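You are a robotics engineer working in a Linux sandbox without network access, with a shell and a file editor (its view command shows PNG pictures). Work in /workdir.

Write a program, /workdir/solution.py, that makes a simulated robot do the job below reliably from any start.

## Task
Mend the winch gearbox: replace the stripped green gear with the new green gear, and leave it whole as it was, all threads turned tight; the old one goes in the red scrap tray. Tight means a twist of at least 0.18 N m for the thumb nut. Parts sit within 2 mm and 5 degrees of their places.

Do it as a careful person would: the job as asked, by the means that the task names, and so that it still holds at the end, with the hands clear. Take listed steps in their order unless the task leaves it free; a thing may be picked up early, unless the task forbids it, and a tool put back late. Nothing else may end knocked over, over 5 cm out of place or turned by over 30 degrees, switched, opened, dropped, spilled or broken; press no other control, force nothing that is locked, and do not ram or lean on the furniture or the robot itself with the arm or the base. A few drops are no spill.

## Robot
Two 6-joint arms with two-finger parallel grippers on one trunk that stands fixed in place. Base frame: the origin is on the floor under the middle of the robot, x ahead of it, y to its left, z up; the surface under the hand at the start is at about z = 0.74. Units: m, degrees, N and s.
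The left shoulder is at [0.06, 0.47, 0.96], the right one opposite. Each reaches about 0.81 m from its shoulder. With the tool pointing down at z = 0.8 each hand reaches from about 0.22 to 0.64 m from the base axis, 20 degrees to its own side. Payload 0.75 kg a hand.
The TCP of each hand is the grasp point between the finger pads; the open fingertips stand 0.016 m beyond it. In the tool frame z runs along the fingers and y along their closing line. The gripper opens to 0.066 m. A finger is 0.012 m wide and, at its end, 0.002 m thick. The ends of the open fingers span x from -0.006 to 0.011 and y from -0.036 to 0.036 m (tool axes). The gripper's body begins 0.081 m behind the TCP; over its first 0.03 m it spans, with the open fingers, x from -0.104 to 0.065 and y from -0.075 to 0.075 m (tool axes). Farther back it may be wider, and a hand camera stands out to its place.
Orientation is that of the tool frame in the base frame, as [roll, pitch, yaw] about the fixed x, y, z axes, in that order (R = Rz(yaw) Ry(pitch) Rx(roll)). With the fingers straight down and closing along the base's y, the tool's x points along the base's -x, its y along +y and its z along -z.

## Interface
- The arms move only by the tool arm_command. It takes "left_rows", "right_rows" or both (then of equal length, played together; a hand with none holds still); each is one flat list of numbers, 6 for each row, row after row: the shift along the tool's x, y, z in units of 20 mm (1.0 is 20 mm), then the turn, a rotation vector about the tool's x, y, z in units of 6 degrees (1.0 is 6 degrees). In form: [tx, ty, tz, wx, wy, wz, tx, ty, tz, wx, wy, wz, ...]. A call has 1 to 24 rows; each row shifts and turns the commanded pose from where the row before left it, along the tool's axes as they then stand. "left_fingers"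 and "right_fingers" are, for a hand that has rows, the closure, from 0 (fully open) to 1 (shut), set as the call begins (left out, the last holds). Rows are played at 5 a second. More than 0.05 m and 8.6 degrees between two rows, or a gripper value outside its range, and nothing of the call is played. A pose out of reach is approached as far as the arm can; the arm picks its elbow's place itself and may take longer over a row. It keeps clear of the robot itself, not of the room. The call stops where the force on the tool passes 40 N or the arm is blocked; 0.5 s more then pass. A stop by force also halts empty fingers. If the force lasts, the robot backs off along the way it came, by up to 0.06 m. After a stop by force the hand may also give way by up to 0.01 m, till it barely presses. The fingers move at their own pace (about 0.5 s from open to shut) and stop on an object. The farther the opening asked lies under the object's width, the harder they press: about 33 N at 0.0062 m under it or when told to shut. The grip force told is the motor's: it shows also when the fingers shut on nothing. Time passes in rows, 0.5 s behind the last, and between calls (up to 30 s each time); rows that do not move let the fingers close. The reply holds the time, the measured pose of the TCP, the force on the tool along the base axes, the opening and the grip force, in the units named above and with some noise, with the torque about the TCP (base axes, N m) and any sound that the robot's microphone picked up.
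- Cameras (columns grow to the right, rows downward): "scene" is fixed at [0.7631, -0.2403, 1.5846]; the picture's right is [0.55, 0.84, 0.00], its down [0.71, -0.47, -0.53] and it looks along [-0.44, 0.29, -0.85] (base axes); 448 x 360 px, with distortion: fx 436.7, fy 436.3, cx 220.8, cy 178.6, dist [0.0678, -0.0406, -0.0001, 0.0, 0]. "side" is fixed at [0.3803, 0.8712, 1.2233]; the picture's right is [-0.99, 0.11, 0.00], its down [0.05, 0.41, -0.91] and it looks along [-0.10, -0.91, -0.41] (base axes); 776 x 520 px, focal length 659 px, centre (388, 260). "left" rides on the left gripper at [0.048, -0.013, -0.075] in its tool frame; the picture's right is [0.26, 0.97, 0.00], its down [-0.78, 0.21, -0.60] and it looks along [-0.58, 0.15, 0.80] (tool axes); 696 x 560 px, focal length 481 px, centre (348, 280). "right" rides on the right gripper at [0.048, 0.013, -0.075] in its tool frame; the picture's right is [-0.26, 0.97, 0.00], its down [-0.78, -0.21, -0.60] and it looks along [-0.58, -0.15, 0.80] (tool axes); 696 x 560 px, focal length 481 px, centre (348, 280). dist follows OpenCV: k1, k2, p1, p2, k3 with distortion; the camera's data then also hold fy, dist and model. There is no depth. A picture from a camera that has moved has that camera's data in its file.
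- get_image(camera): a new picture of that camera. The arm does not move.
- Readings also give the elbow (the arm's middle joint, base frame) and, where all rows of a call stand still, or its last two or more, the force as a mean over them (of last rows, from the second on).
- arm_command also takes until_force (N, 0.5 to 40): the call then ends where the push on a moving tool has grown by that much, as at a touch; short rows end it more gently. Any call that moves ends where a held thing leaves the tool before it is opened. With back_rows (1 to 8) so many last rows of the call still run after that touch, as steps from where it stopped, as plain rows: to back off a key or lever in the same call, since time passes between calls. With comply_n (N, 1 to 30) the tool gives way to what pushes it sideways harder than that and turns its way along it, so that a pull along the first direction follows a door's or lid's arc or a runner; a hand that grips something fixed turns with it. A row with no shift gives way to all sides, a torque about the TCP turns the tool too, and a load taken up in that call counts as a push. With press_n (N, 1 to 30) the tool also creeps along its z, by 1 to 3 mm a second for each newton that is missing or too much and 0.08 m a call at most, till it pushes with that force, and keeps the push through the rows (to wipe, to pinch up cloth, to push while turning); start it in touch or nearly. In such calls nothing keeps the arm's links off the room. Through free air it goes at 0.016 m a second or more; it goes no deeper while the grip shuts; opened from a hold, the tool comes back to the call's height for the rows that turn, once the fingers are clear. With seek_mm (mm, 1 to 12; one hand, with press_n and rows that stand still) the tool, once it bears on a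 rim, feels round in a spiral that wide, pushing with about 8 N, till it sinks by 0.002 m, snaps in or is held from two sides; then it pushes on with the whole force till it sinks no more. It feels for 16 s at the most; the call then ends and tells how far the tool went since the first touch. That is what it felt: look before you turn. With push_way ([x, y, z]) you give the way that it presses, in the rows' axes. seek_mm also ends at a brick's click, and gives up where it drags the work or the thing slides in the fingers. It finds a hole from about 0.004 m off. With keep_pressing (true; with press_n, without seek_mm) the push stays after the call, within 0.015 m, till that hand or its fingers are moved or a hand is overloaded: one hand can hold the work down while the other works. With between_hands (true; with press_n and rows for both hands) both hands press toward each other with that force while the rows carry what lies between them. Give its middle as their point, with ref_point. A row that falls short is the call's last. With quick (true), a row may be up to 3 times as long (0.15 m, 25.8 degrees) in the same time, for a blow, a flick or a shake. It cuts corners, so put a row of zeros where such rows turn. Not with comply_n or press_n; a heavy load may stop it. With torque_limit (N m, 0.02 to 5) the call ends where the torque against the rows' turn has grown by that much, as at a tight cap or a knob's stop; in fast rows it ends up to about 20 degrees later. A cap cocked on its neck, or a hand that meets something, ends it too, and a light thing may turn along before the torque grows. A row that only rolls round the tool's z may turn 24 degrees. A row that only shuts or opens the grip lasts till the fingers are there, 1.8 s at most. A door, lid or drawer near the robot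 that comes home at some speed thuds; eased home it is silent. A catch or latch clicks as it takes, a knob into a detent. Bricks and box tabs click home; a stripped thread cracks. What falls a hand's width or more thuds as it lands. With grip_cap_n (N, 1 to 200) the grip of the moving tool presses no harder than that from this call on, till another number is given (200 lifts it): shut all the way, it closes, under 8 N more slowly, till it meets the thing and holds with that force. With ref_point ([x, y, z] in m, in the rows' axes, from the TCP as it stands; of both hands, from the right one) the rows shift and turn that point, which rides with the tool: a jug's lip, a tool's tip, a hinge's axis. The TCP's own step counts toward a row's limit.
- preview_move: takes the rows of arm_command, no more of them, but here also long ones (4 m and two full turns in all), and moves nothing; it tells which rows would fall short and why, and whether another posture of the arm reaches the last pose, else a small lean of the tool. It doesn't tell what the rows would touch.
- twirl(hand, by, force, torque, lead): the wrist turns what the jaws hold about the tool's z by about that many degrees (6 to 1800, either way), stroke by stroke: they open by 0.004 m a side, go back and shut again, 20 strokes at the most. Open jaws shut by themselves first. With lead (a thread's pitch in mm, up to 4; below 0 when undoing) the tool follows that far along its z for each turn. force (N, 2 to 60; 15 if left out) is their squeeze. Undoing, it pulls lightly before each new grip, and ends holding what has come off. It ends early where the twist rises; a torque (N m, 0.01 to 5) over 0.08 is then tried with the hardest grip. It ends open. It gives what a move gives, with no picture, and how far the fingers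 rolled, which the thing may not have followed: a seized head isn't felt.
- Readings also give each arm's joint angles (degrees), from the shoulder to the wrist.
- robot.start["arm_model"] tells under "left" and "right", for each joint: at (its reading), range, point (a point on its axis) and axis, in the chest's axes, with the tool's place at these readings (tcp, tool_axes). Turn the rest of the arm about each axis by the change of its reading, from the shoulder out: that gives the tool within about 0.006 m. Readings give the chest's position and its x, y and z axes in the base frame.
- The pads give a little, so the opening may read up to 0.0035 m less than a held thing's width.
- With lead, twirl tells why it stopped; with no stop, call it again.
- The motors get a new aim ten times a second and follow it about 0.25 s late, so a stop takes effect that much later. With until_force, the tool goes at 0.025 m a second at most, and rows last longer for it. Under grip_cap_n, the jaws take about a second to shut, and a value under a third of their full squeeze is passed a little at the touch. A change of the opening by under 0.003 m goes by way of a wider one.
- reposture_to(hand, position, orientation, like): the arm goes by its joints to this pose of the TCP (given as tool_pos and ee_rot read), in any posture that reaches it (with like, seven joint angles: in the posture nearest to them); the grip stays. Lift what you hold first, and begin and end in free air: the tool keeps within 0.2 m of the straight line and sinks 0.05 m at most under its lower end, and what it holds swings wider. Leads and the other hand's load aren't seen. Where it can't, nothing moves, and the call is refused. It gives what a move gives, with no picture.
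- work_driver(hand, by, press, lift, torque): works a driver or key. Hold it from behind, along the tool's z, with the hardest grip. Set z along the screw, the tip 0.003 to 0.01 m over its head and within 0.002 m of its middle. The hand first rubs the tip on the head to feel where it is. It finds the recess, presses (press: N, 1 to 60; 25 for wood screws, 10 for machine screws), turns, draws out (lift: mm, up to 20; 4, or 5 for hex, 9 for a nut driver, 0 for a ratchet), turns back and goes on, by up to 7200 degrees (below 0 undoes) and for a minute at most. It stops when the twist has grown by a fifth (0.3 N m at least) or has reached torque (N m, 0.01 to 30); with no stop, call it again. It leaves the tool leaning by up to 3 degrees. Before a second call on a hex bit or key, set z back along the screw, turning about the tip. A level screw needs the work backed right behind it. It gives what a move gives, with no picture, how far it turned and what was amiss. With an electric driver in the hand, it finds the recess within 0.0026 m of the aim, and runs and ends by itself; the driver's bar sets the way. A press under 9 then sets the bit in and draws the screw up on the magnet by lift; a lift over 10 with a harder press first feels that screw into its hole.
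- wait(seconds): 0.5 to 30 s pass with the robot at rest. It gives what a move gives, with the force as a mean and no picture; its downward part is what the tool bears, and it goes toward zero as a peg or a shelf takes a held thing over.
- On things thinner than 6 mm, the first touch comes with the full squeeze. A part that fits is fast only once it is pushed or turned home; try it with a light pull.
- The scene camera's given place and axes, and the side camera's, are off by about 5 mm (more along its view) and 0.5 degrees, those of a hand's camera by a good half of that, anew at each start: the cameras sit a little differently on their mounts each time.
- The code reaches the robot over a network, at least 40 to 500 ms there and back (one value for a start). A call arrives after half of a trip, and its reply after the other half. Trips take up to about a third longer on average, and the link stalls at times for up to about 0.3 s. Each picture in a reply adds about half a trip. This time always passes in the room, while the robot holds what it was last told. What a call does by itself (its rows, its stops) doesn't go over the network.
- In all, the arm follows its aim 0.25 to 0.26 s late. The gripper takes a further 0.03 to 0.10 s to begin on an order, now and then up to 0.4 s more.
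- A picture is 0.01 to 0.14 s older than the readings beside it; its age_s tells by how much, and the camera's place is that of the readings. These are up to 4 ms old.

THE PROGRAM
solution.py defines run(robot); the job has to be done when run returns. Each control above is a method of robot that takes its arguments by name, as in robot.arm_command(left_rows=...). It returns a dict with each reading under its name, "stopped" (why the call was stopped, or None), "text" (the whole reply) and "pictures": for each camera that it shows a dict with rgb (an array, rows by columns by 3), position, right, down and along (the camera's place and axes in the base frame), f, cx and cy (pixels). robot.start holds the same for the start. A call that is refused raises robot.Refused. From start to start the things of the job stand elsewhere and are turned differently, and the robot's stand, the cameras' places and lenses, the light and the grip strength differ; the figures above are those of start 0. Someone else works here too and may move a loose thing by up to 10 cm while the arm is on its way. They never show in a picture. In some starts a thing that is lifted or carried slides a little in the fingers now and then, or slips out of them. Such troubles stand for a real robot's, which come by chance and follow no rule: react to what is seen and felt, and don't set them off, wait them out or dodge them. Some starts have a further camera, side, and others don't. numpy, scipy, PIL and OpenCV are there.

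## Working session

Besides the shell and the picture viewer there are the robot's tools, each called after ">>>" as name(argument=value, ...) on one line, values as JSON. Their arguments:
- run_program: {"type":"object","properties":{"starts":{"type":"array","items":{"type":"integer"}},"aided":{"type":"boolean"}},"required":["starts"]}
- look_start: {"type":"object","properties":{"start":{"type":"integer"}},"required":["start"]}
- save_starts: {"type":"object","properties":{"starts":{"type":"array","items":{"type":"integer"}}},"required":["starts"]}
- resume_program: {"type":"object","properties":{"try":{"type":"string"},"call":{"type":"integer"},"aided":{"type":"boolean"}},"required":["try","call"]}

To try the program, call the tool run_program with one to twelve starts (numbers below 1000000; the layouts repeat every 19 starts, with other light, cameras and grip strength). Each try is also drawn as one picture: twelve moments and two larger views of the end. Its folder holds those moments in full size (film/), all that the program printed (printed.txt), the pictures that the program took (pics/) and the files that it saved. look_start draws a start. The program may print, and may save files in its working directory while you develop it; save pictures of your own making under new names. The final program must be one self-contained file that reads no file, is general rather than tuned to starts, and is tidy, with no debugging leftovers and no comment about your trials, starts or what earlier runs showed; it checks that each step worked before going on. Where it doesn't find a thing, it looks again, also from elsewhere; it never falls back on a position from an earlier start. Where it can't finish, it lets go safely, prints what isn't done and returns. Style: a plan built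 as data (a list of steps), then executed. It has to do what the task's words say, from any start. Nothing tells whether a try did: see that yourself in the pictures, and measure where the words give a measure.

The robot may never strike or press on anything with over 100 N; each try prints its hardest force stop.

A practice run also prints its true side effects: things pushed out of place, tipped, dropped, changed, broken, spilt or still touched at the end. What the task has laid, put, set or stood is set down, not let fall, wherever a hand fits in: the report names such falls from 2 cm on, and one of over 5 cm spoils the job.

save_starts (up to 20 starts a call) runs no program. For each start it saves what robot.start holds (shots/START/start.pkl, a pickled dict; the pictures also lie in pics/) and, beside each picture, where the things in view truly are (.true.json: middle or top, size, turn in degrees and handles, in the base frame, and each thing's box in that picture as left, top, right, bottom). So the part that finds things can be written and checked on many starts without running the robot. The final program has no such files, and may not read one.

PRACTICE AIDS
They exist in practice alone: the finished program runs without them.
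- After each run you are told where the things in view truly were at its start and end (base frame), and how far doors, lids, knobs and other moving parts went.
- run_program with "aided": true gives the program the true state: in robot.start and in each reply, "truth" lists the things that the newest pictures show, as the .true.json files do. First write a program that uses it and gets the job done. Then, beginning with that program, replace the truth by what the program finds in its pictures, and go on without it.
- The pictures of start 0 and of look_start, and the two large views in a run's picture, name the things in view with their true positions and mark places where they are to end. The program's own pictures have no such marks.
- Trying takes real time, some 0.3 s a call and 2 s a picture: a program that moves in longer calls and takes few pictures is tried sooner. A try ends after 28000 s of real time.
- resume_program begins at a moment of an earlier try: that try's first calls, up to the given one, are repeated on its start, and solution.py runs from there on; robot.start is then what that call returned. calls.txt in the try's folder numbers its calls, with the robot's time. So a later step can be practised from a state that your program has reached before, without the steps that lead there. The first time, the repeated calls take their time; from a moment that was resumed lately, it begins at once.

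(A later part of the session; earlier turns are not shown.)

```bash
cd /workdir && cat src/50_bench.py src/40_arm.py
```

```text
# ---------------------------------------------------------------- the bench: what is where

class Bench:
    """Knows where the arms and the parts are.

    One Kalman filter holds both arms' calibration and the place (x, y, yaw) of the gearbox, which stands loose.
    """
    SCATTER = spread(0.3, 0.14)       # what the calibration leaves unexplained
    HOPELESS = 60.0                   # the cost from which a grip is not tried

    def __init__(self, robot):
        self.robot = robot
        self.state = np.zeros(37)
        self.covariance = np.diag(np.r_[Arm.PRIOR, Arm.PRIOR, 0, 0, 0] ** 2)
        self.slots = {"left": slice(0, 17), "right": slice(17, 34)}
        self.arms = [Arm(robot, name, self.state[slot]) for name, slot in self.slots.items()]
        self.parts = make_parts()
        self.tray = self.parts["scrap tray"]
        self.bare, self.mapped, self.table_edge = np.zeros(GRID.shape[:2]), np.zeros(GRID.shape[:2]), 0.0
        self.failed_grips = []

    # ---- places

    @property
    def box(self):
        return upright((*self.state[34:36], TABLE), self.state[36] / DEG)

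    def seat(self, part):
        return self.box @ part.seat

    def holder(self, part):
        return part.hand.tool() if part.hand else self.box if part.mounted else np.eye(4)

    def pose_of(self, part):
        return self.holder(part) @ part.place

    def put(self, part, pose, hand=None, mounted=False):
        """Notes where a part is and what it moves with."""
        for arm in self.arms:
            arm.holding = part if arm is hand else None if arm.holding is part else arm.holding
        part.hand, part.mounted = hand, mounted
        part.place = inv(self.holder(part)) @ pose

    def off_seat(self, part):
        """The part's pose against its seat."""
        return inv(self.seat(part)) @ self.pose_of(part)

    def rise(self, part):
        """How far a part is above its seat; of the bar, the higher end."""
        off = self.off_seat(part)
        return off[2, 3] + (0 if part.round else 100 * abs(off[2, 0]))

    def known(self, but=None):
        return [part for part in self.parts.values() if part.place is not None and part is not but]

    def nearest_arm(self, pose):
        return min(self.arms, key=lambda arm: arm.distance(pose[:3, 3]))

    # ---- the filter

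    def doubt_box(self, shift, turn):
        self.covariance[34:, 34:] += np.diag([shift, shift, turn * DEG]) ** 2

    def update(self, mismatch, noise):
        """Iterated Kalman update; mismatch() gives measured minus expected, and its slopes by the state."""
        before = self.state.copy()
        for _ in range(3):
            error, slopes = mismatch()
            gain = self.covariance @ slopes.T @ np.linalg.inv(slopes @ self.covariance @ slopes.T + noise)
            self.state[:] = before + gain @ (error + slopes @ (self.state - before))
        kept = np.eye(37) - gain @ slopes
        self.covariance = kept @ self.covariance @ kept.T + gain @ noise @ gain.T

    def learn_mount(self, arm, view):
        """Finds how the camera sits on the gripper from the fingers' outlines."""
        view.free[:] = 1
        six, information, share = fit_fingers(view, inv(arm.mount), arm.opening)
        say("mount", arm.name, six[:3], "share %.2f" % share)
        if share > 0.45:
            noise = np.linalg.inv(information + np.diag([0.01] * 3 + [100] * 3)) + spread(0.15, 0.05)
            self.update(lambda: (-six - arm.values[11:], np.eye(37)[self.slots[arm.name]][11:]), 3 * noise)

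    def sight_slopes(self, arm, pivot):
        """The camera's twist against the gearbox for each unit of the state."""
        slopes = np.zeros((6, 37))
        slopes[:, self.slots[arm.name]] = arm.camera_slopes(pivot)
        slopes[:, 34:] = -lever(pivot - self.box[:3, 3])[:, [0, 1, 5]]
        return slopes

    # ---- reading pictures

    def in_camera(self, view, parts):
        return [(part, inv(view.pose) @ self.pose_of(part)) for part in parts]

    def fit_box(self, arm, view, pivot, doubt, without=None):
        """Lays the gearbox on a hand's picture; doubt is the covariance of its twist about pivot, in the room."""
        fixed = [part for part in self.known(without) if part.mounted]
        others = [part for part in self.known() if part.hand is arm or part is without]
        axes = np.kron(np.eye(2), view.pose[:3, :3])
        return Fit(view, self.in_camera(view, fixed), self.in_camera(view, others), apply(inv(view.pose), pivot),
                   axes.T @ doubt @ axes).run()

    def box_rise(self, arm, view, part):
        """How far the gearbox is off the table where a part has its seat."""
        point = self.seat(part)[:3, 3]
        fit = self.fit_box(arm, view, point, spread((3, 3, 8), (1, 2.5, 1), self.box[:3, :3]), part)
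        note("box rise " + arm.name, view, fit, untwist(view.pose @ fit.motion @ inv(view.pose), point))
        return (apply(view.pose @ fit.motion @ inv(view.pose), point) - point)[2]

    def sight(self, arm, view, without=None):
        """Fits the gearbox in a hand's picture and updates the filter; tells whether it was seen well."""
        along = np.clip(apply(inv(self.box), arm.tool()[:3, 3])[0], -100, 100)
        pivot, axes = apply(self.box, (along, 0, 80)), np.kron(np.eye(2), view.pose[:3, :3])
        slopes = self.sight_slopes(arm, pivot)
        fit = self.fit_box(arm, view, pivot, slopes @ self.covariance @ slopes.T + 4 * self.SCATTER, without)
        note("sight " + arm.name, view, fit, untwist(view.pose @ inv(fit.motion) @ inv(view.pose), pivot))
        if fit.score < 0.26 or fit.count < 50:
            return False
        seen = inv(self.box) @ view.pose @ inv(fit.motion)
        noise = np.linalg.inv(axes @ fit.information @ axes.T / 4 + 1e-6 * np.eye(6)) + self.SCATTER

        def mismatch():
            return untwist(self.box @ seen @ inv(arm.camera()), pivot), self.sight_slopes(arm, pivot)

        arm.nudge = np.zeros(3)
        error = mismatch()[0]
        surprise = error @ np.linalg.solve(slopes @ self.covariance @ slopes.T + noise, error)
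        say("      surprise %.1f" % surprise, "box", self.state[34:36], "%.1f" % (self.state[36] / DEG))
        if surprise > 80:
            return False
        self.update(mismatch, noise)
        arm.nudge = (self.SCATTER @ np.linalg.solve(noise, mismatch()[0]))[:3]
        arm.place_view(view)
        return True

    def fit_part(self, view, part, guess, shift, turn, depth=0.0):
        """Fits one part near a guess of its pose; gives the pose and how well it suits the picture.

        The guess may be off by shift and turn along the part's axes, and by depth along the line of sight.
        """
        pose = inv(view.pose) @ guess
        others = [other for other in self.known(part) if other.seat is not None]
        pivot = apply(pose, UP * (part.height - part.bite / 2) if part.hand else part.middle)
        doubt = spread(shift, turn, pose[:3, :3])
        doubt[:3, :3] += np.outer(unit(pivot), unit(pivot)) * depth ** 2
        fit = Fit(view, [(part, pose)], self.in_camera(view, others), pivot, doubt).run(teeth=False)
        found = view.pose @ fit.motion @ pose
        note("measure " + part.name, view, fit, untwist(found @ inv(guess), apply(guess, UP * part.height / 2)))
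        return found, fit.score * min(fit.count / 40, 1)

    def measure(self, view, part, guess, *doubt):
        """The like of fit_part that also tries the bar farther along, as its sides and holes look alike all the way."""
        pose, score = self.fit_part(view, part, guess, *doubt)
        if not part.round:
            along = slide_bar(view, part, pose)[0]
            slid = self.fit_part(view, part, pose @ frame(at=along * X), *doubt) if abs(along) > 3 else (pose, 0)
            pose, score = slid if slid[1] > score + 0.02 else (pose, score)
            score *= bool(part.hand) or slide_bar(view, part, pose)[1] > 0.25
        return pose, score

    def measure_loose(self, view, part, guess, shift, turn):
        """Fits a part that lies about: flat on the table, unless the picture speaks against that."""
        pose, score = self.measure(view, part, guess, shift, turn if part.toothed else turn / 3, 2 + turn / 2)
        if part.lowest(pose) < TABLE:
            pose = dropped(view, part, pose)
        if tilt(pose) < 4 and pose[2, 3] < TABLE + 5 if part.toothed else tilt(pose) < 50:
            flat = self.measure(view, part, dropped(view, part, levelled(pose)), (2, 2, 1.5), (0.5, 0.5, 2))
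            if flat[1] > 0.72 * score:
                return flat
        return pose, score

    def guesses(self, view, part, near):
        """For each place at which a picture may show a loose part, the poses that it may have."""
        if part is self.tray:
            return [[pose] for pose in find_tray(view)]
        if part.round:
            return find_round(view, part, self.box)
        heights = (TABLE, TABLE + 88) if apart(near, self.box) < 150 else (TABLE,)
        return [[pose @ upright((0, 0, 0), 180 * (pose[:3, 0] @ part.place[:3, 0] < 0))]
                for height in heights for pose in find_bar(view, part, height)]

    def taken(self, part, pose):
        """Tells whether a part's twin is known to be at that pose."""
        return any(apart(pose, self.pose_of(other)) < part.radius for other in self.known(part)
                   if other.colour == part.colour and other.width == part.width)

    def search(self, view, part, near):
        """Looks for a loose part all over a hand's picture; gives its pose or None."""
        places = sorted(self.guesses(view, part, near), key=lambda poses: apart(poses[0], near))[:6]
        for poses in places + [[near]] * (near is part.place):
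            pose = max((self.measure_loose(view, part, pose, shift, 10) for pose in poses
                        for shift in ((1.5, 6) if part.toothed else (6,))), key=itemgetter(1))[0]
            turns = [upright((0, 0, 0), yaw) for yaw in range(0, 360, 30 if part.worn else 360)]
            pose = max((self.measure(view, part, pose @ turn, 1, 1) for turn in turns), key=itemgetter(1))[0]
            pose, score = self.measure_loose(view, part, pose, 1.5, 3)
            if score > (0.29 if part.toothed or part is self.tray else 0.34) and not self.taken(part, pose):
                return pose
        return None

    def map_table(self, view):
        bare, seen = bare_table(view)
        self.bare += bare * seen
        self.mapped += seen
        note_map(self, view, bare, seen)

    def spoil(self, part, spot):
        """Strikes a spot off the map of the bare table."""
        self.bare[np.linalg.norm(GRID - spot[:3, 3], axis=2) < part.radius] = 0

    # ---- choosing grips and spots

    def awkwardness(self, arm, part, tools, rise):
        """For each pose of the tool, how hard it is to hold a part there and rise higher; inf if out of reach."""
        stretches = np.array([max(arm.stretch(tool), arm.stretch(shifted(tool, UP * rise))) for tool in tools])
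        rolls = np.abs([arm.roll_at(tool) for tool in tools])
        costs = rolls / 45 + np.maximum(stretches - 578, 0) / 5 + np.array([tilt(tool, -UP) for tool in tools]) / 8
        bends = np.array([arm.wrist_bend(tool) for tool in tools])
        costs += np.maximum(35 - bends, 0) / 3
        costs[(stretches > arm.REACH - 3) | (rolls > 140) | (bends < 12)] = np.inf
        for failed in self.failed_grips:
            costs += [4 * (apart(tool, failed) < 15 and abs(tool[:3, 1] @ failed[:3, 1]) > 0.9) for tool in tools]
        usable = np.isfinite(costs)
        if usable.any():
            hand = hand_points(part.width + 14)
            points = np.vstack([apply(tool, hand) for tool in np.array(tools)[usable]])
            for other in self.known(part):
                gaps = other.gap(apply(inv(self.pose_of(other)), points)).reshape(-1, len(hand)).min(1)
                costs[usable] += np.maximum(8 - gaps, 0) ** 2 / 10
            costs[usable] += np.maximum(TABLE + 2 - points[:, 2].reshape(-1, len(hand)).min(1), 0) ** 2
        return costs

    def headroom(self, part, pose):
        """How far above that pose the hand must be able to take the part."""
        return part.post - part.seat[2, 3] + 25 if apart(pose, self.seat(part)) < 5 else 30

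    def turning_cost(self, part, pose):
        """What speaks against bringing a part there turned round: the bar should go back as it was."""
        return 8.0 * (not part.round and apart(pose, self.seat(part)) < 5)

    def choose_grip(self, arm, part, poses, leans=range(0, 28, 3)):
        """The grip on a part at the first pose that serves the others too, and its cost."""
        best = (self.HOPELESS, None)
        for lean in leans:
            if lean / 6 < best[0]:
                grips = [part.grip(yaw, lean) for yaw in part.yaws]
                costs = [self.awkwardness(arm, part, [pose @ grip for grip in grips], self.headroom(part, pose))
                         for pose in poses]
                total = costs[0] + sum(np.minimum(later, later.min() + self.turning_cost(part, pose))
                                       for later, pose in zip(costs[1:], poses[1:]))
                best = min(best, (lean / 6 + total.min(), grips[total.argmin()]), key=itemgetter(0))
        return best

    def choose_rim_grip(self, arm, part):
        """The grip on the rim of a toppled part from which it can be tipped farthest toward upright, and its cost."""
        ways = [azimuth(part.place[:3, 2])] if tilt(part.place) < 165 else range(0, 360, 30)
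        options = [(way + flip, lean if flip else -lean) for way in ways for flip in (0, 180) for lean in (35, 28, 10)]
        tools = [frame(hand_down(*option), apply(part.place, part.middle)) @ frame(at=(-3, 0, -11)) for option in options]
        costs = self.awkwardness(arm, part, tools, 35) + [35 - abs(lean) for _, lean in options]
        return costs.min(), inv(part.place) @ tools[costs.argmin()] if costs.min() < self.HOPELESS else None

    def choose_yaw(self, part, pose, tipped=np.eye(4)):
        """The turn about the vertical at which the held part is best brought to that pose, or None."""
        turns = [upright((0, 0, 0), yaw) @ tipped for yaw in part.yaws]
        tools = [pose @ turn @ inv(part.place) for turn in turns]
        costs = self.awkwardness(part.hand, part, tools, self.headroom(part, pose) - 15)
        costs[1:] += self.turning_cost(part, pose)
        return turns[costs.argmin()] if np.isfinite(costs.min()) else None

    def free_spots(self, part, arms):
        """Poses on the bare table, with room round them and handy for these arms, the best first."""
        free = (self.bare > 0.55 * self.mapped) & (GRID[..., 0] > self.table_edge)
        gaps = {other: other.gap(apply(inv(self.pose_of(other)), GRID.reshape(-1, 3))).reshape(free.shape)
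                for other in self.known(part)}
        gaps[self.tray] = np.abs(apply(inv(self.tray.place), GRID)).max(2) - 60
        free &= np.min(list(gaps.values()), 0) > 4
< truncated lines 277-335 >
...ly(motion, point))
            axes.append(motion[:3, :3] @ axis)
            motion = motion @ twist(np.r_[0, 0, 0, axis * turn], point)
        return motion @ self.home_tool, np.array(points), np.array(axes)

    def jacobian(self, angles, at=None):
        pose, points, axes = self.chain(angles)
        return np.vstack([np.cross(axes, (pose[:3, 3] if at is None else at) - points).T, axes.T])

    def loads(self, angles):
        """How far the whole arm's and the forearm's weight hang out, against their usual share."""
        upper, fore = np.sin(angles[1] + 0.2), np.sin(angles[1] + angles[2])
        return np.array([0.6 * upper + 0.4 * fore, fore]) - (0.8, 1.0)

    def true_angles(self, angles):
        return angles + self.values[:6] + np.r_[0, self.values[9:11] * self.loads(angles), 0, 0, 0]

    def tool_at(self, angles):
        return shifted(self.chain(self.true_angles(angles))[0], self.values[6:9] + self.nudge)

    def tool(self):
        """Where the tool truly is."""
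        return self.tool_at(self.angles)

    def slopes_at(self, angles, point):
        """The twist about a point for each radian of the joints."""
        return self.jacobian(self.true_angles(angles), point - self.values[6:9])

    def camera_in_tool(self):
        return twist(self.values[11:], np.zeros(3)) @ self.mount

    def camera(self):
        return self.tool() @ self.camera_in_tool()

    def camera_slopes(self, pivot):
        """The camera's twist about pivot for each unit of the calibration values."""
        tool, joints = self.tool(), self.slopes_at(self.angles, pivot)
        mount = lever(pivot - tool[:3, 3]) @ np.kron(np.eye(2), tool[:3, :3])
        return np.c_[joints, np.eye(6)[:, :3], joints[:, 1:3] * self.loads(self.angles), mount]

    def solve(self, pose, seed=None):
        """The joint readings at which the tool truly has that pose, or None."""
        angles = (self.seed_for(pose) if seed is None else seed).copy()
        for _ in range(60):
            now = self.tool_at(angles)
            error = untwist(pose @ inv(now), now[:3, 3])
            if np.abs(error * (1, 1, 1, 200, 200, 200)).max() < 0.01:
                inside = (angles > self.limits[:, 0] + 2 * DEG).all() and (angles < self.limits[:, 1] - 2 * DEG).all()
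                return angles if inside else None
            step = np.linalg.lstsq(self.jacobian(self.true_angles(angles)), error, rcond=None)[0]
            angles += step * min(1, 0.25 / np.abs(step).max())
            angles[2] = max(angles[2], 16 * DEG)
        return None

    def seed_for(self, pose):
        outward = self.outward(pose[:3, 3] - 200 * pose[:3, 2])
        return np.array([-self.side * outward, 25, 80, 0, 70, self.side * self.roll_at(pose)]) * DEG

    def roll_at(self, pose):
        """How far the hand faces to the left of straight out."""
        return wrap(azimuth(np.cross(pose[:3, 1], UP)) - self.outward(pose[:3, 3]))

    def stretch(self, pose):
        """The distance from the shoulder to the wrist with the tool at that pose."""
        return np.linalg.norm(pose[:3, 3] - 200 * pose[:3, 2] - self.shoulder - self.values[6:9])

    def wrist_bend(self, pose):
        """The angle between the forearm and the tool at that pose; near zero, the wrist loses a direction."""
        upper, fore = (np.linalg.norm(self.points[a] - self.points[b]) for a, b in ((1, 2), (2, 4)))
        line = pose[:3, 3] - 200 * pose[:3, 2] - self.shoulder
        drop = np.arccos(np.clip((fore ** 2 + line @ line - upper ** 2) / (2 * fore * np.linalg.norm(line)), -1, 1))
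        return tilt(pose, rot(unit(np.cross(UP, line)) * drop) @ unit(line))

    def outward(self, point):
        return azimuth(point - self.shoulder)

    def distance(self, point):
        return np.linalg.norm((point - self.shoulder)[:2])

    def leaning(self, pose, point=TIPS):
        """The pose, leaning outward about a point of the tool as far as it must to be in reach."""
        pivot = apply(pose, point)
        for lean in range(46):
            leant = turned(pose, np.cross(heading(self.outward(pivot)), UP) * lean, pivot)
            if self.stretch(leant) < self.REACH:
                return leant
        raise Trouble(f"{np.round(pivot)} is out of the {self.name} hand's reach")

    def down(self):
        """Straight down, in the axes of the rows."""
        lower = self.angles - np.linalg.solve(self.slopes_at(self.angles, self.tool()[:3, 3]), np.r_[UP, 0, 0, 0])
        return unit((inv(self.chain(self.angles)[0]) @ self.chain(lower)[0])[:3, 3])

    # ---- readings and pictures

    def take(self, reply):
        """Reads a reply; the rounded joint angles are refined by the tool's pose."""
        read = {key[len(self.name) + 1:]: value for key, value in reply.items() if key.startswith(self.name + "_")}
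        pose = frame(Rotation.from_euler("xyz", read["ee_rot"], degrees=True).as_matrix(),
                     1000 * np.array(read["tool_pos"]))
        angles = np.array(read["joint angles"])[self.JOINTS] * DEG
        now, weights = self.chain(angles)[0], 1 / np.repeat([0.1, 0.04 * DEG], 3)
        rows = np.vstack([self.jacobian(angles) * weights[:, None], np.eye(6) / (0.035 * DEG)])
        error = np.r_[untwist(pose @ inv(now), now[:3, 3]) * weights, np.zeros(6)]
        self.angles = angles + np.linalg.lstsq(rows, error, rcond=None)[0]
        self.opening, self.squeeze = 1000 * read["width"], read["finger_force"]
        self.force, self.torque = np.array(read["force"]), np.array(read["ft_torque"])
        self.stopped = reply.get("stopped")

    def weights(self, angles):
        """How heavily each joint is loaded by the arm itself."""
        return np.r_[1, np.maximum(self.loads(angles) + (0.8, 1.0), 0.25), 1, 1, 1]

    def felt_lead(self):
        """How far each joint's command lies ahead of the joint, judged by the motors' torque."""
        _, points, axes = self.chain(self.angles)
        torques = np.cross(axes, points[4] - points) @ self.force / 1000 + axes @ self.torque
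        return self.SAG * self.weights(self.angles) - self.SOFT * torques

    def feel(self, command=None):
        """Keeps track of the command, which is never told: by the rows sent, if any, and by the torques."""
        slopes, doubt = self.jacobian(self.angles, self.shoulder), self.FELT
        if command is None:
            self.lead, self.slack = self.felt_lead(), np.zeros(6)
        else:
            doubt = np.linalg.solve(slopes, np.linalg.solve(slopes, self.lead_doubt).T) + self.FELT / 100
            gain = doubt @ np.linalg.inv(doubt + self.FELT)
            change = gain @ (self.felt_lead() - command + self.angles)
            self.lead, self.slack, doubt = command - self.angles + change, self.slack + change, doubt - gain @ doubt
        self.lead_doubt = slopes @ doubt @ slopes.T

    def band(self, angles):
        """The middle and the half width of the leads at which each joint sticks."""
        return self.SAG * self.weights(angles) + self.slack, self.FRICTION * self.weights(angles)

    def picture(self):
        """A new picture from this hand."""
        return self.place_view(View(self.robot.get_image(camera=self.name)["pictures"][self.name]))

    def place_view(self, view):
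        """Gives the view the camera's calibrated pose and masks the fingers."""
        view.pose = self.camera()
        view.free[:] = 1
        view.mask_fingers(inv(self.camera_in_tool()), self.opening)
        return view

    # ---- moves

    def send(self, rows, command, opening=None, **options):
        """Plays rows that end at this joint command; tells whether all were played."""
        if opening is not None:
            options[self.name + "_fingers"] = float(np.clip(1 - opening / 66, 0, 1))
        for first in range(0, len(rows), 24):
            flat = [float(value) for row in rows[first:first + 24] for value in row / (20, 20, 20, *[6 * DEG] * 3)]
            self.take(self.robot.arm_command(**{self.name + "_rows": flat}, **options))
            if self.stopped:
                break
        self.feel(None if self.stopped else command)
        return not self.stopped

    def play(self, commands, **options):
        """Sends joint commands as rows."""
        poses = [self.chain(command)[0] for command in [self.angles + self.lead] + commands]
        rows = []
        for a, b in zip(poses, poses[1:]):
            whole = untwist(inv(a) @ b, np.zeros(3))
            pieces = int(max(np.linalg.norm(whole[:3]) / 48, np.linalg.norm(whole[3:]) / DEG / 8.4)) + 1
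            rows += [np.r_[rot(-whole[3:] * piece / pieces) @ whole[:3], whole[3:]] / pieces for piece in range(pieces)]
        return self.send(rows, commands[-1], **options)

    def follow(self, path, rest=0, free=True, **options):
        """Takes the joints through these angles, leading each by its friction.

        If free, nothing should be in the way, and what a fine move leaves over is allowed for in the next.
        """
        fine = np.abs(path[-1] - self.angles).max() < 8 * DEG
        self.slack *= fine
        middle, half = self.band(self.angles)
        commands, last, ways, sides = [], self.angles, np.zeros(6), np.clip((self.lead - middle) / half, -1, 1)
        for angles in path:
            ways = np.where(np.abs(angles - last) > 0.012 * DEG, np.sign(angles - last), ways)
            middle, half = self.band(angles)
            lead = middle + half * np.where(ways, ways, sides)
            if not commands and np.abs(lead - self.lead).max() > 0.4 * DEG:
                commands.append(last + lead)
            commands.append(angles + lead)
            last = angles
        if not self.play(commands + commands[-1:] * rest, **options) and free:
            raise Trouble(f"the {self.name} hand was stopped")
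        if free and fine:
            middle, half = self.band(self.angles)
            change = np.clip((self.lead - middle - half * ways) * np.abs(ways), -0.6 * DEG, 0.6 * DEG)
            self.slack = np.clip(self.slack + 0.5 * change, -0.9 * DEG, 0.9 * DEG)

    def path_to(self, poses, pace, swing=7.0):
        """Joint angles along straight lines through these poses, at up to pace mm and swing degrees a row."""
        path, angles, start = [], self.angles, self.tool()
        for pose in poses:
            end = self.solve(pose)
            if end is None:
                raise Trouble(f"the {self.name} hand cannot reach {np.round(pose[:3, 3])}")
            whole = untwist(pose @ inv(start), start[:3, 3])
            turn = max(np.linalg.norm(whole[3:]), abs(end[5] - angles[5])) / DEG
            rows = int(1.25 * max(np.linalg.norm(whole[:3]) / pace, turn / swing)) + 1
            shares = np.arange(1, rows + 1) / rows
            for share in 0.5 * shares + 0.25 * (1 - np.cos(np.pi * shares)):
                blend = angles + share * (end - angles)
                solved = self.solve(frame(self.tool_at(blend)[:3, :3], start[:3, 3] + share * whole[:3]), blend)
                path.append(blend if solved is None else solved)
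            angles, start = end, pose
        return path

    def go(self, *poses, pace=None, rest=1, **options):
        """Moves through free air."""
        self.follow(self.path_to(poses, pace or (22 if self.holding else 36)), rest, **options)

    def miss(self, pose, point=TIPS):
        """How far a point of the tool is from where that pose would have it."""
        return apply(pose, point) - apply(self.tool(), point)

    def aim(self, pose, point=TIPS, within=0.8, height=1.5, turn=3.0):
        """Corrects what a move left over, by the wrist where it can; tells whether the tool is nearly there."""
        for tries_left in range(5, -1, -1):
            miss = np.r_[self.miss(pose, point), rotvec((pose @ inv(self.tool()))[:3, :3])[2]]
            high, beside = abs(miss[2]) > height, np.linalg.norm(miss[:2])
            if not tries_left or (beside < within and not high and abs(miss[3]) < turn * DEG):
                return beside < within + 1.5 and abs(miss[2]) < height + 1.5
            slopes = self.slopes_at(self.angles, apply(self.tool(), point))[[0, 1, 2, 5]]
            rows, joints = ([0, 1, 2, 3], [1, 3, 4, 5]) if high else ([0, 1, 3], [3, 4, 5])
            step = np.zeros(6)
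            step[joints] = np.linalg.solve(slopes[rows][:, joints], miss[rows])
            tilted = (self.tool_at(self.angles + step) @ inv(pose))[2, 2] < np.cos(1.5 * DEG)
            whole = self.solve(pose, self.angles) if tilted else None
            step = step if whole is None else whole - self.angles
            if np.abs(step).max() > 15 * DEG:
                return False
            self.follow([self.angles + step], rest=1)

    def sink(self, by):
        """Goes slowly down; where something is in the way, the soft joints press on it."""
        self.go(shifted(self.tool(), -UP * by), pace=2.5, free=False)

    def press(self, force, point, turns=(0, 0), circle=0.0, **options):
        """Presses straight down, while a point of the tool turns about the vertical or goes round a small circle."""
        down = self.down()
        rows = [np.r_[0, 0, 0, down * turn / 6] for turn in turns]
        if circle:
            across = unit(np.cross(down, Y))
            ring = [circle * min(k / 10, 1, (20 - k) / 2) * rot(down * k * 45 * DEG) @ across for k in range(21)]
            rows = [np.r_[step / 20, 0, 0, 0] for step in np.diff(ring, axis=0)]
        self.take(self.robot.arm_command(**{self.name + "_rows": np.ravel(rows).tolist()}, press_n=force,
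                                         push_way=down.tolist(), ref_point=(point / 1000).tolist(), **options))
        self.feel()

    def turn(self, by, pivot, rise=0.0):
        """Turns the hand to the left about the vertical: by the wrist alone unless the hand leans."""
        start = self.tool()
        if tilt(start, -UP) < 12:
            count, axis = int(abs(by) / 23.5) + 1, -np.eye(6)[5] * by * DEG
            self.send([axis / count] * count, self.angles + self.lead + self.spin * axis)
        else:
            path = [self.angles]
            for share in np.linspace(0, 1, int(abs(by) / 6) + 3)[1:]:
                path.append(self.solve(shifted(turned(start, UP * by * share, pivot), UP * rise * share), path[-1]))
                if path[-1] is None:
                    raise Trouble(f"the {self.name} hand cannot swing that far")
            self.follow(path[1:], free=False)
        if self.stopped:
            raise Trouble(f"the {self.name} hand was stopped as it turned")

    def release(self, opening):
        """Takes the strain off the joints, so that the hand does not jump, and opens the fingers."""
        self.slack *= 0
        self.play([self.angles + self.band(self.angles)[0]] * 2)
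        self.fingers(opening)

    def fingers(self, opening):
        """Sets the opening and waits for the fingers."""
        self.send([np.zeros(6)], self.angles + self.lead, opening)
```

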